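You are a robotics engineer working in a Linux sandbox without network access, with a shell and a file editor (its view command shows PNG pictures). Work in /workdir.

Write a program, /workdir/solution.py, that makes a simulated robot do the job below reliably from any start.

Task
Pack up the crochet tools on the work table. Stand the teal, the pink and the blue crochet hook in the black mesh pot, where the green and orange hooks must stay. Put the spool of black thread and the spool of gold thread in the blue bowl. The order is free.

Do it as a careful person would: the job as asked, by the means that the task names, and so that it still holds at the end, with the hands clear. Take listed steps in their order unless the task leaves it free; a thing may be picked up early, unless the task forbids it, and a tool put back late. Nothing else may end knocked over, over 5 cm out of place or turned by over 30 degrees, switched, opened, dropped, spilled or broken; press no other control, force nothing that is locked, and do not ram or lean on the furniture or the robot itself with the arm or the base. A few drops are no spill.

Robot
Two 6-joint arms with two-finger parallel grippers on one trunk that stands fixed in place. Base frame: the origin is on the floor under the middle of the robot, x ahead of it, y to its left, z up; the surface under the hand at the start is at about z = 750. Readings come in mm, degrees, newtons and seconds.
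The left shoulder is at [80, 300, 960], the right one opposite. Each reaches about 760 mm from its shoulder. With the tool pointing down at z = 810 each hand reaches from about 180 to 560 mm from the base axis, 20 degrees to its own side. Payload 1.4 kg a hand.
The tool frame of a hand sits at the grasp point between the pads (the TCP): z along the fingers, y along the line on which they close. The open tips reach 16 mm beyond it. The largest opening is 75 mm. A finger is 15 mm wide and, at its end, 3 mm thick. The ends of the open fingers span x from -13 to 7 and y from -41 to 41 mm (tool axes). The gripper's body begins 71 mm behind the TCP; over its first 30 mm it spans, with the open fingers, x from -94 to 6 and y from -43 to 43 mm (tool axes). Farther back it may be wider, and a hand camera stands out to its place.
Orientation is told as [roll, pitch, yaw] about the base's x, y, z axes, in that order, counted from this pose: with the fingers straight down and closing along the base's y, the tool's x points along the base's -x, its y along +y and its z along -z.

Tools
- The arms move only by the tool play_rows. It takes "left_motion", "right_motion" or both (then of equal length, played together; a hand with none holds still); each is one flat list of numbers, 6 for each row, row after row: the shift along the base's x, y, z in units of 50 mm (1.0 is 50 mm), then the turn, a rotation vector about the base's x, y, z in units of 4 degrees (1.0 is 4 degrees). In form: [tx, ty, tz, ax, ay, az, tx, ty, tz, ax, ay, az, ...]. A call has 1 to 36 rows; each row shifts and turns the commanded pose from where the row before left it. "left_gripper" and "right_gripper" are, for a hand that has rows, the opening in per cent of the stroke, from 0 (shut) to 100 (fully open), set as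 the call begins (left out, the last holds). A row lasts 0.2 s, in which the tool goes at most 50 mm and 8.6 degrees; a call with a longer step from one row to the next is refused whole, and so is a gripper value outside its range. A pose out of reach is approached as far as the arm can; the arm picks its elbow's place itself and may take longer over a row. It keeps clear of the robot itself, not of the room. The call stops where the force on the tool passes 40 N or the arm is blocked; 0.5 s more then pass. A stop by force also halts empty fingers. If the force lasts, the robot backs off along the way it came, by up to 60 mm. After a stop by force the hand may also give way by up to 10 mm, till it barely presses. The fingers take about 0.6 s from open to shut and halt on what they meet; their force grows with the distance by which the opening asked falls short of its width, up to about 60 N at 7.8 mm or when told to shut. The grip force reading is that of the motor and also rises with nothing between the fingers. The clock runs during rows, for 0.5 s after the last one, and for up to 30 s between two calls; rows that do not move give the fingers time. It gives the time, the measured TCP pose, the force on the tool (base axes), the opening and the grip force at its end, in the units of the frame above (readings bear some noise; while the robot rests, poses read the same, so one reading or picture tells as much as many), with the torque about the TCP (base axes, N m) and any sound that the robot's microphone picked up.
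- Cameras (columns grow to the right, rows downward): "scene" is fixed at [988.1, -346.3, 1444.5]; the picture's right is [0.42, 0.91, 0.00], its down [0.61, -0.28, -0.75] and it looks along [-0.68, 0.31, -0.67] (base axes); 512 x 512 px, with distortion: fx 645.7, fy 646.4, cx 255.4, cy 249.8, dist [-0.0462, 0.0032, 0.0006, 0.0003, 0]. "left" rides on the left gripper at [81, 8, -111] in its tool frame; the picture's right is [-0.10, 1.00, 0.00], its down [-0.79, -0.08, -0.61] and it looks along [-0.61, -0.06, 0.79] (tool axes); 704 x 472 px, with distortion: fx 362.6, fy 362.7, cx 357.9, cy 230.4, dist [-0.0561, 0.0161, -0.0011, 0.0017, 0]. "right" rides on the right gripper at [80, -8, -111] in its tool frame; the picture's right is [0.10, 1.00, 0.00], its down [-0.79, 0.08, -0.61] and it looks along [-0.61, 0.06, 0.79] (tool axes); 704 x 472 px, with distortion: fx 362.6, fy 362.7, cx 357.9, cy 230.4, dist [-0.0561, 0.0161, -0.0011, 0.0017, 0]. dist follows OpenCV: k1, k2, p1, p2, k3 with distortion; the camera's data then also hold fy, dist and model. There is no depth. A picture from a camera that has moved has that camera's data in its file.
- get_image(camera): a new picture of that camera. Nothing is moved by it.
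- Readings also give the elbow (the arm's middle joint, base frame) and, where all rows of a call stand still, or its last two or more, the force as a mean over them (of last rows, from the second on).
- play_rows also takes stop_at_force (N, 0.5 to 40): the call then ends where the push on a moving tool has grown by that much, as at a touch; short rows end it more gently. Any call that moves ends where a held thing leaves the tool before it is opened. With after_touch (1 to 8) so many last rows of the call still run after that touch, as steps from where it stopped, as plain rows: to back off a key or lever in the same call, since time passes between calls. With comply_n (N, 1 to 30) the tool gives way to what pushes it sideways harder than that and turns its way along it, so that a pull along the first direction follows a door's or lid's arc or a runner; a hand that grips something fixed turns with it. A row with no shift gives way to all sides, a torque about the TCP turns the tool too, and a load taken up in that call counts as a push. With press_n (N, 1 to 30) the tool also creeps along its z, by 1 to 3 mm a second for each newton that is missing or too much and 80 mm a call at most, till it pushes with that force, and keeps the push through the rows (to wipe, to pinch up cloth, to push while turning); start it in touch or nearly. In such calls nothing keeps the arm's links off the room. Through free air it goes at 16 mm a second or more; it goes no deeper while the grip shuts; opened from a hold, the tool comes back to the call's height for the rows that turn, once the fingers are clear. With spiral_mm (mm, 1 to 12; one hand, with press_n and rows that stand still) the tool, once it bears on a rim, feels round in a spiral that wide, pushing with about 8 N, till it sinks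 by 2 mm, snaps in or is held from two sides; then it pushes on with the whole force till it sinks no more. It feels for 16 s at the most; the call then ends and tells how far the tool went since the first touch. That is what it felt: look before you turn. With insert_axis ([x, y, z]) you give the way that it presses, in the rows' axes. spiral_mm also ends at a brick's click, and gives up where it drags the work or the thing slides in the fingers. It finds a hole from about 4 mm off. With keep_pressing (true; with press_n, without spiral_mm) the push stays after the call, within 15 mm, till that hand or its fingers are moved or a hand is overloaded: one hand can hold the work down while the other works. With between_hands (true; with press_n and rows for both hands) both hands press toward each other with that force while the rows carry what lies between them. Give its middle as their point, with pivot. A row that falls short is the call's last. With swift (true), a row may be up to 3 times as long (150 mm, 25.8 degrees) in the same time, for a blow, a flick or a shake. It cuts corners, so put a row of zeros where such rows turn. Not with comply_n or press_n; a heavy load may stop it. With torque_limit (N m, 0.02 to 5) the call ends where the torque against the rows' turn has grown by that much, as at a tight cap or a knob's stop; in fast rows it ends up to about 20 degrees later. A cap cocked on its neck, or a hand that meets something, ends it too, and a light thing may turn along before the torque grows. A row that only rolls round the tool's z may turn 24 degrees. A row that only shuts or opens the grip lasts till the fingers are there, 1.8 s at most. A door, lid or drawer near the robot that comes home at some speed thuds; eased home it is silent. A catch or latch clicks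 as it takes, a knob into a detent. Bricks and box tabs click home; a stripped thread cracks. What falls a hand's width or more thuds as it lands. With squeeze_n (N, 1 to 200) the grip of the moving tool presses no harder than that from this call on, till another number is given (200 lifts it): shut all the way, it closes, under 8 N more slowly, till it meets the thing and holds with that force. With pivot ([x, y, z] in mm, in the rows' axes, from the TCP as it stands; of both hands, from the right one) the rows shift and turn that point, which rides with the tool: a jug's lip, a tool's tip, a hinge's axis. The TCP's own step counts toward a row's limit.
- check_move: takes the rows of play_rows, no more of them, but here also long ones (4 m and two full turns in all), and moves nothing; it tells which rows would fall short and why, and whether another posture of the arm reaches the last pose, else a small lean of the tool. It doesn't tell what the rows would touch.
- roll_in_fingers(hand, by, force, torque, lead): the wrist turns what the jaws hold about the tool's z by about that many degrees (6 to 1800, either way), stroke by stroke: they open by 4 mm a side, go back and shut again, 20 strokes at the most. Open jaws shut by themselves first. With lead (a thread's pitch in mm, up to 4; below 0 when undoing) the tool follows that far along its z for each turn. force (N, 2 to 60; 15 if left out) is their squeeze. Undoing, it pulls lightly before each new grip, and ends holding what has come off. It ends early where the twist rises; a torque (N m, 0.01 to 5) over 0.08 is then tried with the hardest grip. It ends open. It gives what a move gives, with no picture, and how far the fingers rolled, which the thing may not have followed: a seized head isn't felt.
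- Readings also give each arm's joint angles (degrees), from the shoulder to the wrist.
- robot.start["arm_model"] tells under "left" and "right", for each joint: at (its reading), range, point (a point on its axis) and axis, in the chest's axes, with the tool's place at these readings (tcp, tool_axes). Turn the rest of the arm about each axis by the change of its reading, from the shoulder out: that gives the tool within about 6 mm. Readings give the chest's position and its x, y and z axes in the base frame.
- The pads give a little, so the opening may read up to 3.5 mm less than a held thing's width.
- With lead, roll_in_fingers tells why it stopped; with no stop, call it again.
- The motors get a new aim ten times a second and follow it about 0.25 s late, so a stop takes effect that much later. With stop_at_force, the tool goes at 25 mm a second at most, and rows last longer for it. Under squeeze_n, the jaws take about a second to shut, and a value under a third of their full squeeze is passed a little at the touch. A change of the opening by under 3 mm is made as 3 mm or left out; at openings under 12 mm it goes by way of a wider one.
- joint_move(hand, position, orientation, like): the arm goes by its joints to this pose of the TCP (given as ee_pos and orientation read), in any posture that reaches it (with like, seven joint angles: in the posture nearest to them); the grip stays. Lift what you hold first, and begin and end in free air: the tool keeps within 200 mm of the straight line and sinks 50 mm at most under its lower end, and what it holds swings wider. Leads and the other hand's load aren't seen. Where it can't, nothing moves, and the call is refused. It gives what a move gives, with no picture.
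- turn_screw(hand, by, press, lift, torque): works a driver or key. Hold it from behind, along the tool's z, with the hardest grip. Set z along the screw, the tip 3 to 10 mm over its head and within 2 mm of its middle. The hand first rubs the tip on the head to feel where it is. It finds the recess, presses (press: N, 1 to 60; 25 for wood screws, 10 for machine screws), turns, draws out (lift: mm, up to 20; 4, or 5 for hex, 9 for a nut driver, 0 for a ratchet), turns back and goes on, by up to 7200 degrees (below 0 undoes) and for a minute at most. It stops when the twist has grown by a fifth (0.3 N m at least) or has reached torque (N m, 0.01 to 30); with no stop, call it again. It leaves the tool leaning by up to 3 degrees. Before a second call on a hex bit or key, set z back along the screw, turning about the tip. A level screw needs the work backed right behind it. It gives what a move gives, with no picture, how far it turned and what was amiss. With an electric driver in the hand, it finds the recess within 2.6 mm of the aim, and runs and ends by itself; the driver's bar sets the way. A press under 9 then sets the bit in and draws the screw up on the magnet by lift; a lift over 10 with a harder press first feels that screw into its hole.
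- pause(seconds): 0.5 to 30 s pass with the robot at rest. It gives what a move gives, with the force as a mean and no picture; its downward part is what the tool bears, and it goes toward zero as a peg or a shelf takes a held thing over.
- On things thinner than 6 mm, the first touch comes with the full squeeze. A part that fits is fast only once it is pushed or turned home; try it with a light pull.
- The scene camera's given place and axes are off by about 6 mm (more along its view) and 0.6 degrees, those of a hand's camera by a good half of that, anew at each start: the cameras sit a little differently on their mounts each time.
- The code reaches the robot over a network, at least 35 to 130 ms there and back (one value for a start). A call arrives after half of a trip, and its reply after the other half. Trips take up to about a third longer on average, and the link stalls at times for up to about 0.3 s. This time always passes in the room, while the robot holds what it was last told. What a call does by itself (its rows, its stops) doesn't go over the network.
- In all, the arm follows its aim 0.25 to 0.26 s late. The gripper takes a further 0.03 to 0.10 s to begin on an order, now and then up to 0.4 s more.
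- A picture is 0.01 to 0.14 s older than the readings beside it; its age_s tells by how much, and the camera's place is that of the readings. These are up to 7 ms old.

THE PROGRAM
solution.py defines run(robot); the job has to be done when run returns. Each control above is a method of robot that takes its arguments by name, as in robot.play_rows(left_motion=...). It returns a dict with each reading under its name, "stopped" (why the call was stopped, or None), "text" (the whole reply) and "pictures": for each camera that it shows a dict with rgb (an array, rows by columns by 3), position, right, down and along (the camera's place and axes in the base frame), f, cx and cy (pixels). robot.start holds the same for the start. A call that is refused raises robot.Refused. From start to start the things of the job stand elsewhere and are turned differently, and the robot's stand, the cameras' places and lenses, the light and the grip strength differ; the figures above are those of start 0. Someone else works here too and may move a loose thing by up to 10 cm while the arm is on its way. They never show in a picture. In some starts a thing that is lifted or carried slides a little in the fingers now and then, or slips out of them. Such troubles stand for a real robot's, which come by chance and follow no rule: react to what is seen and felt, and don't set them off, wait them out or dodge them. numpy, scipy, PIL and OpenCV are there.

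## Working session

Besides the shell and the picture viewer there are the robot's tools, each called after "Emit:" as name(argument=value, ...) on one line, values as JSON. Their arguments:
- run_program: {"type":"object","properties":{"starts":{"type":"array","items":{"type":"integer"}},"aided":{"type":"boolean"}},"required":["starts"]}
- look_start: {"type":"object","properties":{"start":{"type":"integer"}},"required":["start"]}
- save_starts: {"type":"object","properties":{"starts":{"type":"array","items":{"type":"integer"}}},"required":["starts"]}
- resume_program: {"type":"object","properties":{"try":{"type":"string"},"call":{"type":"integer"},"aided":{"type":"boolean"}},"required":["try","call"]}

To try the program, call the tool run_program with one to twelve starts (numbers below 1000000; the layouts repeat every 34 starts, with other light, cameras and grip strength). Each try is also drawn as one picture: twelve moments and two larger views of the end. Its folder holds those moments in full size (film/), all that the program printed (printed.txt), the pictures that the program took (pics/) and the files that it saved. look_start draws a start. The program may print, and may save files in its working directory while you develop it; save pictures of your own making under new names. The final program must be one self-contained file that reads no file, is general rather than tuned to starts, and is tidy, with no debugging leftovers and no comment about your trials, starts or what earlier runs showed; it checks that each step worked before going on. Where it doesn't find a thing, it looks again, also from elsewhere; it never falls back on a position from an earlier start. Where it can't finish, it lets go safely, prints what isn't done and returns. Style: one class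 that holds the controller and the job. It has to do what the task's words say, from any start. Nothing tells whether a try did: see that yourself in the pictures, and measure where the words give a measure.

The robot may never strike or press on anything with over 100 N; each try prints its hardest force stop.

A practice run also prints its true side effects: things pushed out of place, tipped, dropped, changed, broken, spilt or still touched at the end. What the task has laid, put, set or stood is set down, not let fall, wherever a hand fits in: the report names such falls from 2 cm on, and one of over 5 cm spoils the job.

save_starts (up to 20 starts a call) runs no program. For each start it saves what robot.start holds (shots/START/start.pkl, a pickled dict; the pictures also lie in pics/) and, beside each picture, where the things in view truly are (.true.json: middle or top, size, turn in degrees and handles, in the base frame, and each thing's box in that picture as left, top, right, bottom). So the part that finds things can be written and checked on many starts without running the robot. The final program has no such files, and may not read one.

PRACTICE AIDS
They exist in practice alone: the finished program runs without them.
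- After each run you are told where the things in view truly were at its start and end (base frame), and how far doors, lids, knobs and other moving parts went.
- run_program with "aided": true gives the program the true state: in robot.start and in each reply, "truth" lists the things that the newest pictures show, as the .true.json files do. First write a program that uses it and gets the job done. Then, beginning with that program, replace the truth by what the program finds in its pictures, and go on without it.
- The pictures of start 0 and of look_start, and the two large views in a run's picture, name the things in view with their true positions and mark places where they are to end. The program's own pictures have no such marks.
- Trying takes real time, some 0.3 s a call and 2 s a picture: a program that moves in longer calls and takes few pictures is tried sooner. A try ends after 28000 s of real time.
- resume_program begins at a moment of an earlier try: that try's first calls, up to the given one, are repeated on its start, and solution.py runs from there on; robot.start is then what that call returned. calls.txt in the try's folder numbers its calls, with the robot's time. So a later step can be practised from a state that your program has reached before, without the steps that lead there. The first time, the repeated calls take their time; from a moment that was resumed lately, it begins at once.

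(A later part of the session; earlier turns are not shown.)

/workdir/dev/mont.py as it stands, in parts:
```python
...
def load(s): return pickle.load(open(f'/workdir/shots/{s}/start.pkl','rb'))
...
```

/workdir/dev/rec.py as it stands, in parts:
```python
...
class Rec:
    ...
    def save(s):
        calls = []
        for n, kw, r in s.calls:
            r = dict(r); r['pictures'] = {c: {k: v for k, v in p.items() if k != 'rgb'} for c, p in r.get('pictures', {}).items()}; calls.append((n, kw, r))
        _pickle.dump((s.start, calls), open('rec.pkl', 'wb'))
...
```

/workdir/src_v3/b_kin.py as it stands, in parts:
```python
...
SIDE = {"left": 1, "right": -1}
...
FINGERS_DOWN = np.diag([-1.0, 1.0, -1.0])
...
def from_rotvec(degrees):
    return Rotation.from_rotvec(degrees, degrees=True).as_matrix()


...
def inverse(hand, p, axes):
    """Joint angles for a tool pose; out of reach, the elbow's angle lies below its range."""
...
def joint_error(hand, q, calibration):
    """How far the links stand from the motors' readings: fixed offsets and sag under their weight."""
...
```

```bash
cd /workdir && cat src/a_head.py src/b_kin.py src/l_plan.py
```

```text
"""Pack up the crochet tools: three hooks into the mesh pot, two spools into the blue bowl.

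The robot first photographs the table with both hand cameras and calibrates its arms on the
cloth's texture. Every grasp and every release is then planned against what the cameras show,
looked at again from close by, and checked afterwards. Units are mm and degrees, in the base frame.
"""
from types import SimpleNamespace as Record

import cv2
import numpy as np
from scipy import ndimage
from scipy.optimize import least_squares, minimize
from scipy.spatial.transform import Rotation

TABLE = 750.0
UP = np.array([0.0, 0.0, 1.0])

# ---------------------------------------------------------------- the arms

SIDE = {"left": 1, "right": -1}
OTHER = {"left": "right", "right": "left"}
STROKE = 75.0
UPPER_ARM, FOREARM, WRIST, STRAIGHT_ELBOW = 264.0, 252.25, 74.0, 13.76
WRIST_TO_TCP = np.array([44.0, 0.0, 166.3])
JOINT_LOW = np.array([-148.0, -88.0, 30.0, -88.0, 2.0, -118.0])
JOINT_HIGH = np.array([173.0, 118.0, 175.0, 88.0, 178.0, 118.0])
FINGERS_DOWN = np.diag([-1.0, 1.0, -1.0])
LINK_WEIGHTS = np.array([13.7, 9.8, 4.9, 3.9, 6.9])

# By how much friction makes each link trail its command, and which share of that the motor does not read.
FRICTION = np.array([0.32, 0.45, 0.3, 0.2, 0.28, 0.26])
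UNREAD = np.array([0.44, 0, 0, 0, 0.28, 0.15])

# An arm's calibration: 6 joint offsets, 3 for the shift of its foot, 4 for the sag of joints 2 to 5
# per N m, 6 for the seat of its camera and 3 for the tilt of its foot. These are the prior's mean and spread.
ARM_MEAN = np.array([0.0] * 9 + [0.04, 0.11, 0.31, 0.63] + [0, 0, -1.3, 0, 0, 0] + [0, -1.0, 0])
ARM_SPREAD = np.array([1, 1, 1, 3, 3, 3, 12, 8, 5, 0.015, 0.04, 0.07, 0.12, 0.7, 0.5, 0.9, 0.35, 0.35, 0.35, 0.2, 0.4, 0.01])


def unit(v):
    return v / np.maximum(np.linalg.norm(v, axis=-1, keepdims=True), 1e-9)


def turn(axis, degrees):
    """Rotation matrices about the x, y or z axis (0, 1, 2)."""
    a = np.radians(degrees)
    i, j = (axis + 1) % 3, (axis + 2) % 3
    m = np.zeros(np.shape(a) + (3, 3))
    m[..., axis, axis] = 1
    m[..., i, i] = m[..., j, j] = np.cos(a)
    m[..., j, i] = np.sin(a)
    m[..., i, j] = -np.sin(a)
    return m


def from_rotvec(degrees):
    return Rotation.from_rotvec(degrees, degrees=True).as_matrix()


def to_rotvec(matrix):
    return Rotation.from_matrix(matrix).as_rotvec(degrees=True)


def attitude(heading, pitch=0.0, bank=0.0, roll=0.0):
    """Tool axes for fingers that lean from straight down toward a heading, the camera behind them."""
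    return turn(2, heading) @ turn(0, bank) @ turn(1, np.negative(pitch)) @ FINGERS_DOWN @ turn(2, roll)


def foot(hand):
    return np.array([60.0, 300.0 * SIDE[hand], 960.0])


def chain(hand, q):
    """Shoulder, elbow, wrist joint, wrist centre and TCP, the wrist's axes and the tool's axes."""
    q1, q2, q3, q4, q5, q6 = np.moveaxis(q, -1, 0)
    swing = turn(2, -SIDE[hand] * q1)
    wrist_axes = swing @ turn(1, q2 + q3 + q4)
    tool = wrist_axes @ turn(0, -SIDE[hand] * (q5 - 90)) @ turn(2, -SIDE[hand] * q6)
    links = [foot(hand) + 20 * swing[..., 0], UPPER_ARM * (swing @ turn(1, q2))[..., 2],
             FOREARM * (swing @ turn(1, q2 + q3 - STRAIGHT_ELBOW))[..., 2],
             WRIST * wrist_axes[..., 2], tool @ WRIST_TO_TCP]
    return np.cumsum(np.stack(links, -2), -2), wrist_axes, tool


def forward(hand, q):
    points, _, tool = chain(hand, q)
    return points[..., 4, :], tool


def inverse(hand, p, axes):
    """Joint angles for a tool pose; out of reach, the elbow's angle lies below its range."""
    w = p - axes @ WRIST_TO_TCP - foot(hand)
    swing = np.degrees(np.arctan2(w[..., 1], w[..., 0]))
    m = turn(2, -swing) @ axes
    pitch = np.arctan2(m[..., 0, 2], m[..., 2, 2]) % (2 * np.pi)
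    out = np.hypot(w[..., 0], w[..., 1]) - 20 - WRIST * np.sin(pitch)
    rise = w[..., 2] - WRIST * np.cos(pitch)
    cosine = (out ** 2 + rise ** 2 - UPPER_ARM ** 2 - FOREARM ** 2) / (2 * UPPER_ARM * FOREARM)
    bend = np.arccos(np.clip(cosine, -1, 1)) - np.sqrt(2 * np.maximum(cosine - 1, 0))
    lift = np.arctan2(out, rise) - np.arctan2(FOREARM * np.sin(bend), UPPER_ARM + FOREARM * np.cos(bend))
    q2, q3 = np.degrees(lift), np.degrees(bend) + STRAIGHT_ELBOW
    q5 = 90 + SIDE[hand] * np.degrees(np.arcsin(np.clip(m[..., 1, 2], -1, 1)))
    q6 = -SIDE[hand] * np.degrees(np.arctan2(m[..., 1, 0], m[..., 1, 1]))
    return np.stack([-SIDE[hand] * swing, q2, q3, np.degrees(pitch) - q2 - q3, q5, q6], -1)


def joint_margin(q):
    return np.minimum(q - JOINT_LOW, JOINT_HIGH - q).min(-1)


def within_limits(q):
    """Joint angles held to their ranges; where the elbow is too straight, the hand is drawn in along the arm."""
    short = np.maximum(JOINT_LOW[2] - q[..., 2:3], 0)
    return np.clip(q + short * [0, -0.5, 1, -0.5, 0, 0], JOINT_LOW, JOINT_HIGH)


def joint_error(hand, q, calibration):
    """How far the links stand from the motors' readings: fixed offsets and sag under their weight."""
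    points, wrist_axes, tool = chain(hand, q)
    masses = np.concatenate([(points[..., :3, :] + points[..., 1:4, :]) / 2, points[..., 3:4, :],
                             (points[..., 4, :] + tool @ [-40.0, 0, -95])[..., None, :]], -2)
    error = np.zeros(np.shape(q)) + calibration[:6]
    for j in range(4):
        axis = wrist_axes[..., 1] if j < 3 else -SIDE[hand] * wrist_axes[..., 0]
        moment = (LINK_WEIGHTS[j:, None] * (masses[..., j:, :] - points[..., j:j + 1, :])).sum(-2) / 1000
        error[..., j + 1] += calibration[9 + j] * (moment[..., 0] * axis[..., 1] - moment[..., 1] * axis[..., 0])
    return error


def true_chain(hand, q, calibration):
    """Where the joints and the TCP truly are at the motors' angles, and the tool's axes."""
    points, _, tool = chain(hand, q + joint_error(hand, q, calibration))
    tilt = from_rotvec(calibration[19:])
    return (points - foot(hand)) @ tilt.T + foot(hand) + calibration[6:9], tilt @ tool


def true_pose(hand, q, calibration):
    points, tool = true_chain(hand, q, calibration)
    return points[..., 4, :], tool


def motor_angles(hand, p, axes, calibration):
    tilt = from_rotvec(calibration[19:])
    q = inverse(hand, (p - calibration[6:9] - foot(hand)) @ tilt + foot(hand), tilt.T @ axes)
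    return q - joint_error(hand, q - calibration[:6], calibration)
    # ------------------------------------------------------------ planning

    def distance(self, points, skip=()):
        """Distance from points to everything that stands on the table, but for the named things."""
        parts = [np.full(points.shape[:-1], 200.0)]
        if self.field is not None:
            parts.append(on_grid(self.field, points))
        if self.bowl is not None and "bowl" not in skip:
            parts.append(wall_distance(points, self.bowl, BOWL_WALL) - 2.5)
        if self.pot is not None and "pot" not in skip:
            parts.append(wall_distance(points, self.pot, POT_WALL) - 1.5)
        parts += [thing_distance(points, name, ends) for name, ends in self.things.items() if name not in skip]
        return np.min(parts, 0)

    def arm_balls(self, hand, q):
        """The larger balls of an arm's shape."""
        balls, radii = robot_balls(hand, *self.skeleton(hand, q), self.width(hand))
        return balls[..., radii > 6, :], radii[radii > 6]

    def arm_gap(self, hand, balls, radii, other_angles):
        """By how much balls that move with one arm stay beyond the distance that is kept from the other."""
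        coarse = (radii > 11) | (np.arange(len(radii)) % 6 == 0)
        balls, radii = balls[..., coarse, :], radii[coarse]
        return np.min([(np.linalg.norm(balls - centre, axis=-1) - radii).min(-1) - radius
                       for centre, radius in zip(*self.arm_balls(OTHER[hand], other_angles)) if radius > 8], 0) - 42

    def clearance(self, hand, q, opening, load=None, skip=()):
        """The least gap between an arm, with the load that it holds, and the room or the other arm."""
        joints, tool = self.skeleton(hand, q)
        balls, radii = robot_balls(hand, joints, tool, opening)
        allowance = np.where(radii < 8, 12.0, 0)
        if load and load.hand == hand:
            held, held_radii = thing_balls(load.name, carry(joints[..., 4, :], tool, load.ends))
            balls, radii = np.concatenate([balls, held], -2), np.append(radii, held_radii)
            allowance = np.append(allowance, np.full(len(held_radii), 12.0))
        above = balls[..., 2] - radii - TABLE
        room = np.minimum(self.distance(balls, skip) - radii, above * np.where(radii == CAMERA_RADIUS, 3, 1) + allowance).min(-1)
        return np.minimum(room, self.arm_gap(hand, balls, radii, self.joints(OTHER[hand])))

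    def rate(self, hand, p, axes, penalty, stages, skip=(), keep=1):
        """Costs of tool poses: their penalty plus their closeness to obstacles and to joint limits.

        Each stage is an offset from the pose and an opening with which the hand has to be clear there.
        Poses that cannot be among the keep cheapest are left at infinity, like those that are not possible.
        """
        stages = [(np.broadcast_to(offset, p.shape), np.broadcast_to(opening, len(p))) for offset, opening in stages]
        costs = np.full(len(p), np.inf)
        rows = np.flatnonzero(penalty < 40)
        rows = rows[joint_margin(self.solve(hand, p[rows], axes[rows])) > 0]
        angles = np.array([self.solve(hand, p[rows] + offset[rows], axes[rows]) for offset, _ in stages])
        margin = joint_margin(angles).min(0)
        bound = penalty[rows] + 5 * np.exp(-np.maximum(margin, 0) / 6)
        order = np.array([i for i in np.argsort(bound) if margin[i] > 0.7][:20000], int)
        for first in range(0, len(order), 250):
            batch, room = order[first:first + 250], np.inf
            if (costs < bound[batch[0]]).sum() >= keep:
                break
            for q, (_, opening) in zip(angles, stages):
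                if len(batch):
                    room = np.minimum(room, self.clearance(hand, q[batch], opening[rows[batch]], skip=skip))
                    batch, room = batch[room > -2], room[room > -2]
            costs[rows[batch]] = bound[batch] + 12 * np.exp(-room / 5)
        return costs

    def choose(self, hand, p, axes, penalty, stages, skip=(), **details):
        """The cheapest of the poses, with its row of each of the details; None if none is possible."""
        costs = self.rate(hand, p, axes, penalty, stages, skip)
        if not np.isfinite(costs).any():
            return None
        i = costs.argmin()
        return Record(hand=hand, p=p[i], axes=axes[i], cost=costs[i], **{key: values[i] for key, values in details.items()})

    def plan_view(self, hand, points, penalty, coming):
        """A viewpoint that shows the points past both arms and is clear of the other arm's coming joint angles.

        The penalty is a function that rates the lines of sight. A little chance makes a second look differ from the first.
        """
        heading, pitch, bank, distance, aim = combinations(
            range(-120, 121, 15), range(-10, 71, 10), range(-45, 46, 15), (200, 260, 330, 400, 480, 560),
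            [(-x, y, 1) for x in (0.3, 0.55, 0.85) for y in (0, -0.45, 0.45)])
        axes = attitude(heading, pitch, bank)
        sight = unit(np.einsum("nij,nj->ni", axes, aim))
        cameras = points.mean(0) - sight * distance[:, None]
        p = cameras - axes @ self.seat[hand]
        keep = (joint_margin(self.solve(hand, p, axes)) > 7) & (p[:, 2] > TABLE + 90)
        p, axes, sight, cameras, distance, aim = (values[keep] for values in (p, axes, sight, cameras, distance, aim))
        own = self.own_view[hand]
        shown = seen_at(own, project(own, (points - cameras[:, None]) @ axes))
        lines = points - cameras[:, None]
        for centre, radius in zip(*self.arm_balls(OTHER[hand], self.joints(OTHER[hand]))):
            t = np.clip(((centre - cameras)[:, None] * lines).sum(-1) / (lines ** 2).sum(-1), 0, 1)
            shown &= np.linalg.norm(cameras[:, None] + t[..., None] * lines - centre, axis=-1) > radius + 6
        penalty = (penalty(sight) + distance / 150 + np.abs(aim[:, 1]) + 12 * (1 - shown.mean(1))
                   + 4 * ramp(p[:, 2], TABLE + 170, TABLE + 90) + self.chance.uniform(0, 1, len(p)))
        for q in coming:
            penalty += 45 * ramp(self.arm_gap(hand, *self.arm_balls(hand, self.solve(hand, p, axes)), q), 8, 0)
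        return self.choose(hand, p, axes, penalty, [(0, STROKE), (-20 * UP, STROKE)])

    def plan_spool_pick(self, hand, name):
        ends = self.things[name][np.argsort(self.things[name][:, 2])]
        axis, middle = unit(ends[1] - ends[0]), ends.mean(0)
        bearing = np.degrees(np.arctan2(*(middle - foot(hand))[1::-1]))
        upright = abs(axis[2]) > 0.7
        pinches = UPRIGHT_PINCHES if upright else LYING_PINCHES
        heading, pitch, roll, pinch, opening = combinations(
            bearing + np.array([0, 3, -3, 7, -7, 13, -13, 20, -20, 30, -30, 45, -45, 60, -60, 75, -75, 90, -90]),
            (0, 15, 30, 40, 47, 53, 57, 61, *range(64, 87, 2)), range(-48, 49, 8), pinches, (46, 34))
        axes = attitude(heading, pitch, 0 * pitch, roll)
        pinch = np.insert(pinch, 1, 0, axis=1)
        # The closing pads swing a spool that stands askew about its top's edge till it lies flat on them.
        skew, flat = -np.arcsin(axes[:, :, 1] @ axis), unit(-axis @ axes * [1, 0, 1])
        swing = upright * SPOOL_RADIUS * np.abs(np.sin(skew))
        grip = pinch[:, None] + (swing[:, None] + SPOOL_LENGTH * (np.array([0.5, -0.5]) + upright / 2))[..., None] * flat[:, None]
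        overlap = pad_overlap(grip)
        aside = upright * (overlap + 2 * swing + 3) * np.tan(skew) / 2
        p = (ends[1] if upright else middle) - np.einsum("nij,nj->ni", axes, pinch - np.outer(aside, [0, 1, 0]))
        play = opening / 2 - np.abs(aside) - SPOOL_RADIUS * np.cos(skew)
        farther = grip + 5 * np.einsum("ni,nij->nj", turn(2, heading)[:, :, 0], axes)[:, None]
        penalty = (20 * np.exp(-overlap / 3.5) + 5 * np.exp(-pad_overlap(farther) / 4) + np.degrees(np.abs(skew)) / 5
                   + 8 * np.exp(-np.maximum(play, -9) / 3) + np.abs(pitch - 35) / 40 + np.abs(heading - bearing) / 90)
        above = 24 * way_in(axes)
        stages = [(0, opening), (0, 22), (above, opening), (above + 26 * UP, opening), (70 * UP, 22)]
        return self.choose(hand, p, axes, penalty, stages, [name],
                           opening=opening, grip=grip, upright=np.full(len(p), upright), on_table=np.zeros(len(p), bool))

    def plan_spool_drop(self, hand, name, grip, upright):
        """Where to set a spool down in the bowl, as nearly upright or lying as it was picked up."""
        spots = np.vstack([np.zeros((1, 3)), ring(9, 6), ring(14, 12), ring(19, 12), ring(25, 12)])
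        bearing = np.degrees(np.arctan2(*(self.bowl - foot(hand))[1::-1]))
        axis = unit(grip[1] - grip[0])
        spot, heading, pitch = combinations(spots, bearing + np.arange(-90, 91, 15), range(0, 82, 3))
        axes = attitude(heading, pitch)
        rims = (grip[:, None] + ring(SPOOL_RADIUS, 8) @ frame(axis, [0, 1, 0])[:, [1, 2, 0]].T).reshape(-1, 3)
        p = self.bowl + spot - axes @ grip.mean(0)
        points = carry(p, axes, rims)
        floor = TABLE + 2.5 + np.interp(from_axis(points, self.bowl), *BOWL_WALL.T)
        p = p + UP * ((floor - points[..., 2]).max(1) + 1)[:, None]
        ends = carry(p, axes, grip)
        tilt = np.abs(np.degrees(np.arcsin(np.clip(np.abs(axes[:, 2] @ axis), 0, 1))) - 90 * upright)
        balls, radii = thing_balls(name, ends)
        gap = np.min([(self.distance(balls + UP * lift, [name, "bowl"]) - radii).min(1) for lift in (0, 30)], 0)
        waiting = sum(not self.is_packed(other) for other in SPOOLS if other != name)
        penalty = (tilt / 3 + np.abs(from_axis(spot, 0) - 13 * waiting) / 6 + 12 * np.exp(-np.maximum(gap, -20) / 3)
                   + np.abs(heading - bearing) / 90)
        stages = [(rise * UP, 22) for rise in (0, 35, 70)] + [(rise * way_in(axes), 36) for rise in (0, 35, 70)]
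        return self.choose(hand, p, axes, penalty, stages, [name], ends=ends, on_table=np.zeros(len(p), bool))

    def plan_hook_pick(self, hand, name, styles, stubs, askew=False):
        """A grip on a hook; styles maps a side and lean of the fingers (see hook_grips) to its penalty."""
        ends, radius = self.things[name], HOOK_RADIUS[name]
        flat = ends[:, 2].max() < TABLE + 8
        jaws = [(28, 0), (19, 0), (13, 0)] + [(opening, s * (opening / 2 - radius - gap)) for opening, gap in ((19, 4), (13, 2)) for s in (1, -1)]
        end, stub, style, jaw, depth, spin, skew = combinations(
            (0, 1), stubs, [(*style, cost) for style, cost in styles.items()], jaws if flat else jaws[:2], (0,) if flat else (1, 6),
            ((0, 8, -8, 16, -16) if askew else (0,)) if flat else range(-45, 46, 15), (0, 15, -15, 30, -30) if askew else (0,))
        grip, down = hook_grips(name, stub, style[:, 0], style[:, 1], depth)
        along = unit(ends[1] - ends[0]) * (1 - 2 * end[:, None])
        pinch = ends[end.astype(int)] + stub[:, None] * along
        axes = turn(2, skew) @ frame(along, -UP) @ turn(0, spin) @ np.swapaxes(frame(grip[:, 1] - grip[:, 0], down), 1, 2)
        p = pinch - np.einsum("nij,nj->ni", axes, grip[:, 0] + stub[:, None] * unit(grip[:, 1] - grip[:, 0])) + jaw[:, 1:] * axes[:, :, 1]
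        tips = carry(p, axes, np.insert(PAD[:3], 1, 0, axis=1))[..., 2].min(1)
        p = p + UP * np.maximum(TABLE - tips, 0)[:, None]
        penalty = (style[:, 2] + np.abs(stub - stubs[0]) / (0.8 * stubs[0]) + (28 - jaw[:, 0]) / 8 + np.abs(jaw[:, 1]) / 2
                   + np.abs(spin) / (3 if flat else 15) + np.abs(skew) / 4 + (depth == 1))
        opening = jaw[:, 0]
        return self.choose(hand, p, axes, penalty, [(0, opening), (0, opening / 2 + radius), (0, 2 * radius), (30 * UP, opening), (70 * UP, STROKE)],
                           [name], opening=opening, grip=grip, down=down, style=style, on_table=tips < TABLE + 1)

    def plan_insertion(self, name, grip):
        """The freest way for the right hand to stand a hook on the floor of the pot."""
        disc = np.vstack([np.zeros((1, 3)), ring(10, 6), ring(18, 12), ring(25, 16), ring(30, 20)]) + self.pot
        tip, mouth = combinations(disc + UP * (POT_FLOOR + 3 - POT_RIM), disc)
        up = unit(mouth - tip)
        line = tip[:, None] + np.arange(0, 160, 5.0)[:, None] * up[:, None]
        wall = np.where(line[..., 2] < POT_RIM + 8, POT_RADIUS - 3 - from_axis(line, self.pot), 50)
        gap = np.minimum(self.distance(line, [name, "pot"]), wall + 1).min(1) - HOOK_RADIUS[name]
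        lean = np.degrees(np.arccos(up[:, 2]))
        line_cost = 12 * np.exp(-np.maximum(gap, -20) / 4) + np.abs(lean - 15) / 15
        index, spin = combinations(np.argsort(line_cost)[:300], range(0, 360, 15))
        index = index.astype(int)
        axes = frame(-up[index], [1.0, 0, 0]) @ turn(0, spin) @ frame(grip[1] - grip[0], [0, 1.0, 0]).T
        p, up = tip[index] - axes @ grip[1], up[index]
        retreat = 45 * unit(0.5 * UP - axes[:, :, 2])
        toward_hand = -(unit(axes[:, :2, 2]) * up[:, :2]).sum(1)
        stages = [(0, 24), (retreat / 2, 24), (retreat, 24)] + [(up * rise, 5) for rise in (25, 55, 135)]
        return self.choose("right", p, axes, line_cost[index] + 8 * np.maximum(toward_hand + 0.1, 0), stages, [name],
                           up=up, retreat=retreat, gap=gap[index])

    def insertion_styles(self, name):
        """The styles of grip from which the right hand can stand a hook in the pot, with their costs."""
        plans = {style: self.plan_insertion(name, hook_grips(name, np.array(float(END_STUBS[0])), *np.array(style, float), 0)[0])
                 for style in HOOK_STYLES}
        return {style: HOOK_STYLES[style] + plan.cost for style, plan in plans.items() if plan}

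    def free_spots(self, name, styles):
        """Places on the bare table for a hook, with the cost of the right hand's grip on it there."""
        x, y, angle = combinations(np.arange(330, 640, 15), np.arange(-330, 200, 15), range(0, 180, 15))
        along = turn(2, angle)[:, :, 0]
        ends = np.column_stack([x, y, 0 * x + TABLE + HOOK_RADIUS[name]])[:, None] + np.array([[-0.5], [0.5]]) * HOOK_LENGTH * along[:, None]
        points = thing_balls(name, ends)[0][:, [0, 2, 4, 6, 8, 10, 12, 14, 16, 19]]
        room = np.minimum(self.distance(points, [name]), on_grid(GROUND_STEP * ndimage.distance_transform_edt(self.table), points) - 10).min(1)
        ends, crowding = ends[room > 12], 20 * np.exp(-room[room > 12] / 10)
        ends, crowding = np.vstack([ends, ends[:, ::-1]]), np.tile(crowding, 2)
        costs = np.full(len(ends), np.inf)
        for style, cost in styles.items():
            grip, down = hook_grips(name, np.array(float(END_STUBS[0])), *np.array(style, float), 0)
            axes = frame(ends[:, 1] - ends[:, 0], -UP) @ frame(grip[1] - grip[0], down).T
            costs = np.minimum(costs, self.rate("right", ends[:, 0] - axes @ grip[0], axes, crowding + cost,
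                                                [(0, 28), (70 * UP, STROKE)], [name], keep=700))
        return ends[np.isfinite(costs)], costs[np.isfinite(costs)]

    def plan_lay(self, hand, name, grip, down, spots):
        """Where a hand can lay its hook down on one of the free spots."""
        if not len(spots[0]):
            return None
        ends, costs = np.vstack([spots[0], spots[0][:, ::-1]]), np.tile(spots[1], 2)
        axes = frame(ends[:, 1] - ends[:, 0], -UP) @ frame(grip[1] - grip[0], down).T
        p = ends[:, 0] - axes @ grip[0]
        p = p + UP * np.maximum(TABLE - carry(p, axes, np.insert(PAD[:3], 1, 0, axis=1))[..., 2].min(1), 0)[:, None]
        return self.choose(hand, p, axes, costs, [(0, 20), (70 * UP, 20)], [name],
                           ends=ends, opening=np.full(len(p), 20), on_table=np.ones(len(p), bool))

    def plan_relay(self, name, spots):
        """A grip with which a hand can move a hook to one of the free spots."""
        plans = []
        for hand in SIDE:
            for style, penalty in HOOK_STYLES.items():
                plan = self.plan_hook_pick(hand, name, {style: penalty}, MIDDLE_STUBS, askew=True)
                lay = plan and self.plan_lay(hand, name, plan.grip, plan.down, spots)
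                if lay:
                    plan.cost += lay.cost
                    plans.append(plan)
        return min(plans, key=lambda plan: plan.cost, default=None)
```

```bash
cd /workdir/dev && cat t37.py && python t37.py 035_start42 right 37 48
```

```text
from core import *
d='/workdir/runs/'+sys.argv[1]; hand=sys.argv[2]; a,b=map(int,sys.argv[3:5])
start,calls=pickle.load(open(d+'/rec.pkl','rb'))
def rp(r): return np.array(r[hand+'_ee_pos']), Rotation.from_euler('xyz',r[hand+'_orientation'],degrees=True).as_matrix()@FINGERS_DOWN
p,ax=rp(start)
for i,(n,kw,r) in enumerate(calls[:b]):
    rows=np.reshape(kw.get(hand+'_motion',[]),(-1,6))
    for row in rows: p=p+50*row[:3]; ax=from_rotvec(4*row[3:])@ax
    if n=='joint_move' and kw['hand']==hand: p=np.array(kw['position']); ax=Rotation.from_euler('xyz',kw['orientation'],degrees=True).as_matrix()@FINGERS_DOWN
    if r.get('stopped') and len(rows): p,ax=rp(r)
    if i>=a-1 and hand+'_ee_pos' in r:
        q=inverse(hand,p,ax); qm=inverse(hand,*rp(r))
        print(i+1,n,len(rows),'t %.1f'%r['clock'],'cmd',p,'meas-cmd',rp(r)[0]-p,'qcmd',q,'dq',qm-q,'F',r[hand+'_wrist_force'])
37 play_rows 21 t 95.7 cmd [741.7 -23.9 869.1] meas-cmd [-2.7 -3.3 -2.6] qcmd [22.8 75.3 36.  -0.8 96.6 11.9] dq [-0.2 -1.1  2.2 -0.2 -0.4 -0.2] F [-13.9, -6.0, -0.4]
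38 play_rows 3 t 96.9 cmd [743.2 -23.2 871.9] meas-cmd [ 1.6 -0.7  8.1] qcmd [22.9 75.9 34.4 -0.1 96.8 11.9] dq [-0.2 -0.6 -0.1 -0.  -0.3 -0.2] F [-14.4, -5.4, 0.8]
39 play_rows 3 t 98.1 cmd [741.5 -25.9 870.6] meas-cmd [3.2 0.8 2. ] qcmd [22.7 74.8 36.7 -0.9 96.8 11.8] dq [-0.1  1.3 -2.7  0.9 -0.1 -0.2] F [9.5, 3.7, 0.7]
41 play_rows 4 t 102.9 cmd [741.5 -25.9 870.6] meas-cmd [ 1.2 -0.3 -4.3] qcmd [22.7 74.8 36.7 -0.9 96.8 11.8] dq [-0.1  1.2 -1.8  0.9 -0.1 -0.2] F [6.4, 1.4, -0.5]
42 play_rows 6 t 104.7 cmd [736.8 -23.3 843. ] meas-cmd [ -0.6  -2.5 -10. ] qcmd [23.  75.9 40.4 -5.4 96.3 11.8] dq [-0.1  1.  -0.5  0.4  0.1 -0.2] F [7.4, 2.3, -1.6]
43 play_rows 5 t 106.3 cmd [741.5 -20.2 849.1] meas-cmd [ 0.9 -1.7  4.6] qcmd [23.1 76.8 38.7 -6.2 96.5 11.9] dq [-0.1 -0.4 -0.2  0.6 -0.  -0.3] F [-9.8, -4.4, 0.9]
44 play_rows 8 t 108.5 cmd [738.9 -19.9 822.7] meas-cmd [ 2.9 -0.3  8.3] qcmd [23.2 79.5 38.4 -7.4 96.8 12.1] dq [-0.2 -0.2 -1.   0.5 -0.3 -0.2] F [-9.5, -5.1, 2.4]
46 play_rows 6 t 110.8 cmd [743.6 -21.9 816. ] meas-cmd [-0.7  0.   0.9] qcmd [23.  83.4 30.9 -2.8 96.9 11.8] dq [ 0.  -0.7  1.3 -0.8  0.  -0. ] F [-14.1, -5.9, 2.3]
47 play_rows 3 t 112.3 cmd [739.7 -23.8 799.3] meas-cmd [0. 0. 0.] qcmd [22.9 84.9 30.  -1.4 96.3 11.7] dq [0. 0. 0. 0. 0. 0.] F [0.9, -1.0, -1.9]
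48 joint_move 0 t 113.1 cmd [739.7 -23.8 799.3] meas-cmd [2.4 0.9 6.5] qcmd [22.9 84.9 30.  -1.4 96.3 11.7] dq [ 0.   0.  -0.9  0.1  0.1  0. ] F [13.2, 5.6, -3.3]
```

```bash
cd /workdir/dev && cat core.py && cat rec.py trace.py && ls ../runs | tail -40 | tr '\n' ' '
```

```text
import glob,pickle,os,sys,cv2
def src(*names):
    return "\n".join(open(f'/workdir/src/{n}').read() for n in names)
exec(compile(src(*sorted(f for f in os.listdir('/workdir/src') if f.endswith('.py'))),'core_src','exec'))
np.set_printoptions(suppress=True, precision=1, linewidth=200)
def load_rec(d):
    start,calls=pickle.load(open(d+'/rec.pkl','rb'))
    files=sorted((f for f in glob.glob(d+'/pics/*.png') if not os.path.basename(f).startswith('000_')),key=lambda f:int(os.path.basename(f).split('_')[0]))
    k=0
    for i,(n,kw,r) in enumerate(calls):
        for c,p in r.get('pictures',{}).items():
            assert files[k].endswith(c+'.png'),(files[k],c)
            p['rgb']=cv2.imread(files[k])[...,::-1].copy(); p['file']=files[k]; k+=1
    return start,calls
class Refused(Exception): pass
class Replay:
    """Hands out the recorded replies in order."""
    def __init__(s,d):
        s.start,s.calls=load_rec(d); s.i=0; s.Refused=Refused
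    def __getattr__(s,name):
        def g(**kw):
            n,k,r=s.calls[s.i]; s.i+=1
            assert n==name,(n,name,s.i)
            return r
        return g
import json
def truth(s):
    from lay import things
    T=things(s%34); out={}
    hooks=[t for t in T if t['name']=='crochet hook']
    for t in hooks:
        w,h=t['size'][1:]
        n=('teal' if w==6 else 'pink' if w==7 else 'blue') if t['tilt']<20 else ('green' if w==6 else 'orange')
        out[n]=t
    sp=[t for t in T if t['name']=='thread spool']
    out['black'],out['gold']=sp if len(sp)==2 else (None,sp[0])
    for t in T:
        if t['name']=='hook pot': out['pot']=t
        if t['name']=='sorting bowl': out['bowl']=t
    return out
def rod_truth(t):
    y,e=np.radians([t['yaw'],t['tilt']]); d=np.array([np.cos(y)*np.cos(e),np.sin(y)*np.cos(e),np.sin(e)])
    return np.array(t['centre'])+np.outer([-1,1],d)*t['size'][0]/2
def cached(s):
    d,views=pickle.load(open(f'/workdir/cache/s{s}.pkl','rb'))
    m=Packer.__new__(Packer); m.__dict__.update(d); return m,views
ALL=[0,4,7,8,12,15,16,20,25,31]

def nshots(d): return 13 if int(os.path.basename(d)[:3])<=11 else 15
def run_views(d, idx):
    """(Packer, views) for photos of a run, with the poses that the program had for them."""
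    d='/workdir/runs/'+d; start,calls=pickle.load(open(d+'/rec.pkl','rb')); P,cal,seat,H,tab=pickle.load(open(d+'/poses.pkl','rb'))[:5]
    F=sorted((f for f in glob.glob(d+'/pics/*.png') if not os.path.basename(f).startswith('000_')),key=lambda f:int(os.path.basename(f).split('_')[0]))
    pics=[(c,p) for n,kw,r in calls for c,p in r.get('pictures',{}).items()]
    class R: pass
    R.start=start; m=Packer(R); cal={h:np.append(c,np.zeros(22-len(c))) for h,c in cal.items()}; m.calibration,m.seat,m.heights,m.table=cal,seat,H,tab; views=[]
    scene=next((p[1:3] for p in P[nshots(d):] if p[0]=='scene'),None)
    for i in idx:
        c,p=pics[i]; v=make_view(c,dict(p,rgb=cv2.imread(F[i])[...,::-1].copy())); v.arms=P[i][3]; v.index=i
        if c in SIDE: v.q=v.arms[c][0]; v.place,v.axes=camera_pose(c,v.q,seat[c],cal[c])
        elif scene: v.place,v.axes=scene
        m.prepare(v,4); views.append(v)
    j=max(idx[-1],nshots(d)); m.things,m.bowl,m.pot=P[min(j,len(P)-1)][4:7]
    return m,views
def draw(v,pts,col=(255,255,0),im=None):
    im=v.rgb.copy() if im is None else im
    for u in project(v,np.reshape(pts,(-1,3))): cv2.circle(im,(int(round(u[0])),int(round(u[1]))),1,col,-1)
    return im


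# ---- development wrapper (not part of the final program)
import pickle as _pickle, time as _time, traceback as _tb
np.set_printoptions(suppress=True, precision=1, linewidth=200)
class Rec:
    def __init__(s, robot):
        s._r = robot; s.start = robot.start; s.Refused = robot.Refused; s.calls = []; s.truth = robot.start.get('truth')
    def __getattr__(s, name):
        f = getattr(s._r, name)
        def g(**kw):
            r = f(**kw); s.truth = r.get('truth', s.truth)
            s.calls.append((name, kw, {k: v for k, v in r.items() if k != 'text'})); return r
        return g
    def save(s):
        calls = []
        for n, kw, r in s.calls:
            r = dict(r); r['pictures'] = {c: {k: v for k, v in p.items() if k != 'rgb'} for c, p in r.get('pictures', {}).items()}; calls.append((n, kw, r))
        _pickle.dump((s.start, calls), open('rec.pkl', 'wb'))
_LOG = open('log.txt', 'w')
def log(*a): print(*a, file=_LOG, flush=True)
def _short(x):
    if isinstance(x, np.ndarray): return np.array2string(x.ravel()[:9], precision=1, separator=',').replace(' ', '')
    if isinstance(x, Record):
        d = x.__dict__
        if 'rgb' in d: return 'view'
        if 'axes' in d:
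            z = x.axes[:, 2]
            return f"<{x.hand} p{_short(x.p)} hd{np.degrees(np.arctan2(z[1],z[0])):.0f} pit{np.degrees(np.arccos(np.clip(-z[2],-1,1))):.0f} yt{np.degrees(np.arcsin(x.axes[2,1])):.0f} c{x.cost:.1f} " + ' '.join(f'{k}={_short(d[k])}' for k in ('opening', 'style', 'up', 'gap', 'ends') if k in d) + '>'
        return '<' + ' '.join(f'{k}={_short(v)}' for k, v in d.items() if k not in ('spots',)) + '>'
    if isinstance(x, (float, np.floating)): return f'{x:.2f}'
    if isinstance(x, dict) and len(x) > 3: return '.'
    if isinstance(x, dict): return '{' + ' '.join(f'{k}:{_short(v)}' for k, v in x.items()) + '}'
    return str(x) if isinstance(x, (str, int, bool, np.bool_, type(None))) else '.'
_depth = [0]; _M = [None]; _quiet = [0]
def _state(m, h):
    p, a = m.pose(h); g, ga = m.goal_pose(h)
    return f"at{_short(p)} err{_short(p-g)} rot{np.linalg.norm(to_rotvec(a@ga.T)):.1f} w{m.width(h):.1f} g{m.reading[h+'_grip_force']:.0f} F{_short(np.array(m.reading[h+'_wrist_force']))}"
def _wrap(owner, name, enter=False, state=False, quiet=False):
    f = owner[name] if isinstance(owner, dict) else getattr(owner, name)
    def g(*a, **k):
        m = _M[0]; args = ' '.join(s for s in map(_short, a) if s != '.' and s != 'view' and len(s) < 200)
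        if name in ('glide',): args = ' '.join(map(_short, a[1:3]))
        if name == 'travel': args = a[1]
        if enter and not _quiet[0]: log(' ' * _depth[0] + f'[{len(m.robot.calls)}] {name} {args}')
        _depth[0] += enter; _quiet[0] += quiet; n = len(m.robot.calls)
        try: r = f(*a, **k)
        except Setback as e:
            if not getattr(e, 'told', 0): log(f'!!! [{len(m.robot.calls)}] {name}: {e}'); e.told = 1
            raise
        finally: _depth[0] -= enter; _quiet[0] -= quiet
        if not _quiet[0]:
            if state and len(m.robot.calls) > n: log(' ' * _depth[0] + f'[{len(m.robot.calls)}] {name} {args} -> {_state(m, a[1])}')
            elif not state and (not enter or r is not None and not isinstance(r, list)): log(' ' * _depth[0] + f'{name} {args} -> {_short(r)}')
        return r
    if isinstance(owner, dict): owner[name] = g
    else: setattr(owner, name, g)
def _catch(name):
    f = getattr(Packer, name)
    def g(self, *a, **k):
        try: return f(self, *a, **k)
        except Setback as e: log(f'!!! [{len(self.robot.calls)}] {name}: {e}'); e.told = 1; raise
    setattr(Packer, name, g)
def _trace():
    for n in 'take_spool place_spool take_hook put_down stand_hook inspect_pot inspect_bowl grasp release recover approach take_stock'.split(): _wrap(Packer, n, enter=True)
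    for n in 'survey'.split(): _wrap(Packer, n, enter=True, quiet=True)
    for n in 'park'.split(): _wrap(Packer, n, quiet=True, state=False)
    for n in 'check_grip check_vessel play'.split(): _catch(n)
    for n in 'travel glide settle set_opening'.split(): _wrap(Packer, n, state=True)
    for n in 'plan_spool_pick plan_spool_drop plan_hook_pick plan_insertion plan_lay plan_view measure_grip'.split(): _wrap(Packer, n)
    for n in 'insertion_styles plan_relay identify'.split(): _wrap(Packer, n, quiet=True)
    for n in 'find_hook find_spool range_spool aim_at_spool find_vessel fit_rim'.split(): _wrap(globals(), n)
    f = Packer.photograph
    def g(self, name):
        v = f(self, name); self.shots = getattr(self, 'shots', 0) + 1
        _POSES.append((name, v.place, v.axes, v.arms, dict(self.things), self.bowl, self.pot, self.load and self.load.name))
        if not _quiet[0]: log(' ' * _depth[0] + f'[{len(self.robot.calls)}] photo #{self.shots - 1} {name}')
        return v
    Packer.photograph = g
_POSES = []
def run(robot):
    r = Rec(robot); m = Packer(r); _M[0] = m; _trace(); t = _time.time(); c = _time.process_time()
    try: m.work()
    except Exception: log(_tb.format_exc()); print('EXC', _tb.format_exc()[-300:])
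    log('real', _time.time() - t, 'cpu', _time.process_time() - c)
    r.save(); _pickle.dump((_POSES, m.calibration, m.seat, m.heights, m.table), open('poses.pkl', 'wb'))
024_start21 024_start24 024_start26 024_start27 024_start28 024_start29 025_start1 025_start30 025_start32 025_start33 025_start4 025_start9 026_start9 027_start9 028_start9 029_start9 030_start9 031_start15 031_start16 031_start20 031_start25 031_start7 031_start8 032_start0 032_start12 032_start20 032_start3 032_start31 032_start9 033_start12 033_start31 033_start46 033_start7 034_start12 035_start39 035_start40 035_start42 035_start43 035_start59 035_start80 
```

```bash
cd /workdir/dev && cat > t38.py <<'E'
from core import *
import matplotlib; matplotlib.use('Agg'); import matplotlib.pyplot as plt
rows_=[]
for d in sorted(glob.glob('/workdir/runs/03[25]_*')):
    start,calls=pickle.load(open(d+'/rec.pkl','rb'))
    for hand in SIDE:
        def rp(r): return np.array(r[hand+'_ee_pos']), Rotation.from_euler('xyz',r[hand+'_orientation'],degrees=True).as_matrix()@FINGERS_DOWN
        p,ax=rp(start); play=np.zeros(6); q=inverse(hand,p,ax); ok=True
        for i,(n,kw,r) in enumerate(calls):
            rows=np.reshape(kw.get(hand+'_motion',[]),(-1,6))
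            for row in rows:
                p=p+50*row[:3]; ax=from_rotvec(4*row[3:])@ax
                q2=inverse(hand,p,ax); play=np.clip(play+q2-q,-2,2); q=q2
            if n=='joint_move' and kw['hand']==hand:
                p=np.array(kw['position']); ax=Rotation.from_euler('xyz',kw['orientation'],degrees=True).as_matrix()@FINGERS_DOWN; ok=True; q=inverse(hand,p,ax)
            if r.get('stopped') and len(rows): p,ax=rp(r); ok=False
            if len(rows) and ok:
                rest=0
                for row in rows[::-1]:
                    if np.abs(row).max()<1e-6: rest+=1
                    else: break
                qm=inverse(hand,*rp(r))
                cal=np.zeros(22); cal[9:13]=1
                mom=joint_error(hand,qm,cal)
                rows_.append([rest,*play,*(qm-q),*mom,*qm,rp(r)[0][2]])
A=np.array(rows_); np.save('fr.npy',A); print(A.shape)
fig,axs=plt.subplots(2,3,figsize=(16,9))
for j,a in enumerate(axs.ravel()):
    m=(A[:,0]>=1)&(np.abs(A[:,1+j])>1.9)&(A[:,-1]>790)
    x=np.abs(A[m,13+j]) if 1<=j<=4 else np.abs(A[m,14])
    a.scatter(x,A[m,7+j],c=A[m,1+j],s=6,cmap='bwr'); a.set_title(f'q{j+1}'); a.set_ylim(-3,3); a.grid()
plt.tight_layout(); plt.savefig('o.png',dpi=70)
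E
python t38.py
```

```text
Traceback (most recent call last):
  File "/workdir/dev/t38.py", line 2, in <module>
    import matplotlib; matplotlib.use('Agg'); import matplotlib.pyplot as plt
    ^^^^^^^^^^^^^^^^^
ModuleNotFoundError: No module named 'matplotlib'
```

View /workdir/dev/o.png

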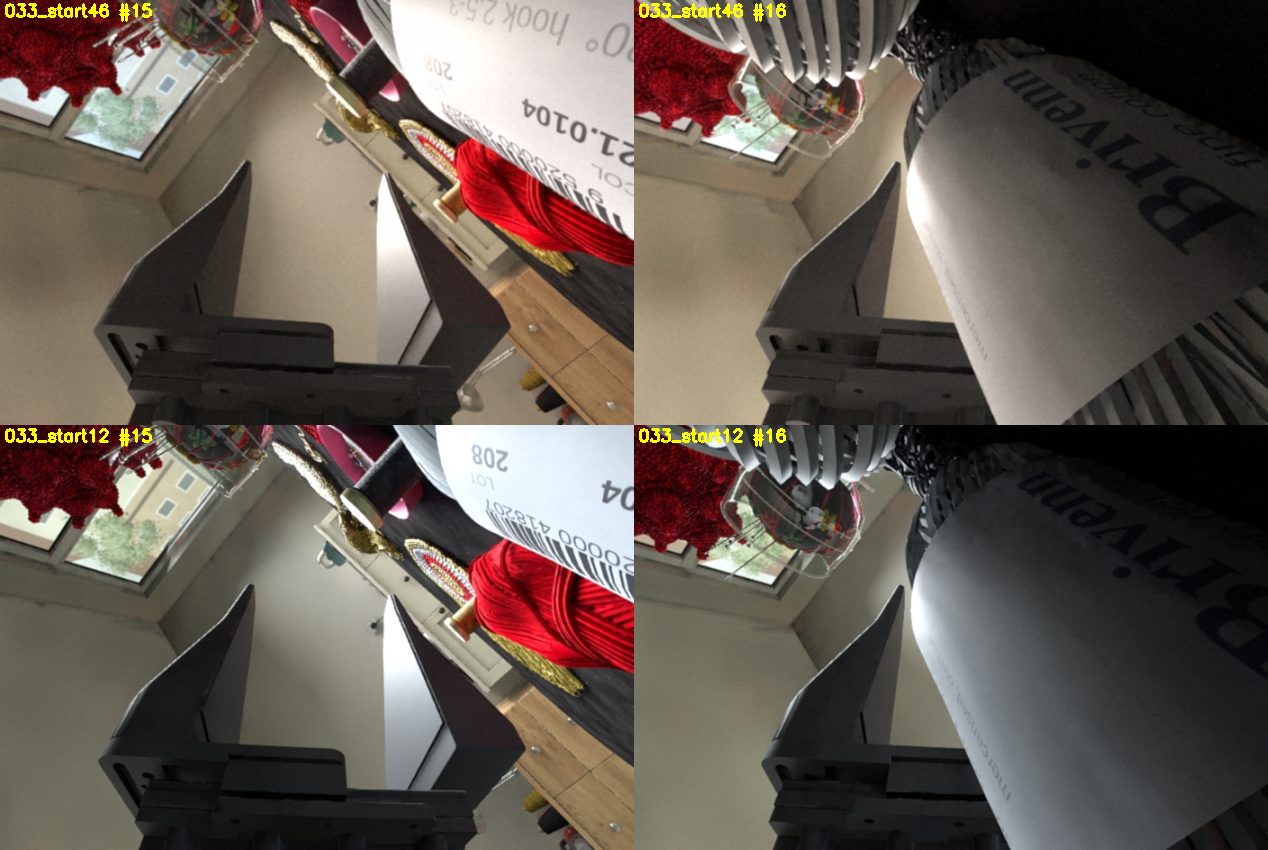

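```bash
cd /workdir/dev && sed -i '/matplotlib/d; /^fig,axs/,$d' t38.py && cat >> t38.py <<'E'
np.set_printoptions(precision=2)
for j in range(6):
    m=(A[:,0]>=1)&(np.abs(A[:,1+j])>1.9)&(A[:,-1]>790)
    x=np.abs(A[:,13+j]) if 1<=j<=4 else np.abs(A[:,14])
    edges=np.percentile(x[m],[0,20,40,60,80,90,97,100])
    print('q',j+1)
    for a,b in zip(edges,edges[1:]):
        s=m&(x>=a)&(x<=b); up=A[s&(A[:,1+j]>0),7+j]; dn=A[s&(A[:,1+j]<0),7+j]
        print(f'   mom {a:.1f}-{b:.1f}  +: n{len(up)} {np.median(up):.2f} sd {np.std(up):.2f}   -: n{len(dn)} {np.median(dn) if len(dn) else 0:.2f} sd {np.std(dn):.2f}')
E
python t38.py 2>/dev/null
```

```text
(2320, 26)
q 1
   mom 5.6-7.5  +: n27 -0.14 sd 0.14   -: n261 0.22 sd 0.22
   mom 7.5-9.8  +: n183 -0.18 sd 0.13   -: n104 0.21 sd 0.14
   mom 9.8-10.9  +: n191 -0.18 sd 0.12   -: n96 0.22 sd 0.13
   mom 10.9-12.0  +: n167 -0.17 sd 0.12   -: n120 0.24 sd 0.10
   mom 12.0-12.9  +: n98 -0.15 sd 0.27   -: n46 0.24 sd 0.09
   mom 12.9-14.4  +: n96 -0.15 sd 0.11   -: n4 0.26 sd 0.02
   mom 14.4-15.0  +: n31 -0.17 sd 0.06   -: n13 0.17 sd 0.06
q 2
   mom 5.6-8.1  +: n56 -0.50 sd 0.31   -: n283 0.63 sd 0.24
   mom 8.1-10.0  +: n169 -0.54 sd 0.19   -: n170 0.75 sd 0.24
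   mom 10.0-11.2  +: n250 -0.61 sd 0.24   -: n88 0.92 sd 0.21
   mom 11.2-12.5  +: n290 -0.61 sd 0.28   -: n49 1.11 sd 0.26
   mom 12.5-13.4  +: n126 -0.69 sd 0.35   -: n43 1.17 sd 0.46
   mom 13.4-14.7  +: n98 -0.70 sd 0.27   -: n21 1.37 sd 0.28
   mom 14.7-15.0  +: n46 -0.65 sd 0.36   -: n5 1.47 sd 0.51
q 3
   mom 3.7-5.3  +: n223 -0.41 sd 0.37   -: n94 0.27 sd 0.44
   mom 5.3-5.4  +: n239 -0.39 sd 0.36   -: n78 0.33 sd 0.32
   mom 5.4-5.7  +: n217 -0.33 sd 0.44   -: n99 0.21 sd 0.65
   mom 5.7-6.0  +: n119 -0.44 sd 0.44   -: n198 0.29 sd 0.54
   mom 6.0-6.2  +: n64 -0.49 sd 0.40   -: n94 0.16 sd 0.50
   mom 6.2-6.4  +: n31 -0.45 sd 0.33   -: n80 0.25 sd 0.48
   mom 6.4-6.6  +: n16 -0.46 sd 0.33   -: n32 0.23 sd 0.77
q 4
   mom 0.0-0.2  +: n240 -0.15 sd 0.25   -: n84 0.25 sd 0.39
   mom 0.2-0.4  +: n203 -0.17 sd 0.48   -: n120 0.31 sd 0.45
   mom 0.4-0.7  +: n126 -0.09 sd 0.65   -: n198 0.42 sd 0.43
   mom 0.7-1.1  +: n103 -0.18 sd 0.37   -: n220 0.46 sd 0.38
   mom 1.1-1.3  +: n25 -0.15 sd 0.31   -: n137 0.64 sd 0.41
   mom 1.3-1.4  +: n14 -0.12 sd 0.40   -: n99 0.63 sd 0.44
   mom 1.4-1.4  +: n9 0.11 sd 0.57   -: n40 0.53 sd 0.35
q 5
   mom 0.0-0.0  +: n136 -0.28 sd 0.18   -: n138 0.28 sd 0.17
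   mom 0.0-0.0  +: n174 -0.28 sd 0.15   -: n99 0.28 sd 0.16
   mom 0.0-0.1  +: n141 -0.28 sd 0.18   -: n133 0.32 sd 0.18
   mom 0.1-0.2  +: n58 -0.30 sd 0.18   -: n215 0.35 sd 0.19
   mom 0.2-0.2  +: n50 -0.34 sd 0.14   -: n87 0.32 sd 0.20
   mom 0.2-0.4  +: n46 -0.52 sd 0.21   -: n49 0.55 sd 0.22
   mom 0.4-0.4  +: n11 -0.56 sd 0.17   -: n31 0.49 sd 0.16
q 6
   mom 5.6-7.3  +: n105 -0.16 sd 0.24   -: n169 0.32 sd 0.22
   mom 7.3-9.7  +: n160 -0.27 sd 0.20   -: n113 0.31 sd 0.16
   mom 9.7-10.8  +: n182 -0.31 sd 0.18   -: n91 0.29 sd 0.18
   mom 10.8-12.0  +: n119 -0.28 sd 0.17   -: n154 0.30 sd 0.18
   mom 12.0-12.9  +: n44 -0.27 sd 0.60   -: n93 0.25 sd 0.20
   mom 12.9-14.5  +: n62 -0.24 sd 0.15   -: n34 0.28 sd 0.16
   mom 14.5-15.0  +: n19 -0.19 sd 0.11   -: n22 0.28 sd 0.16
```

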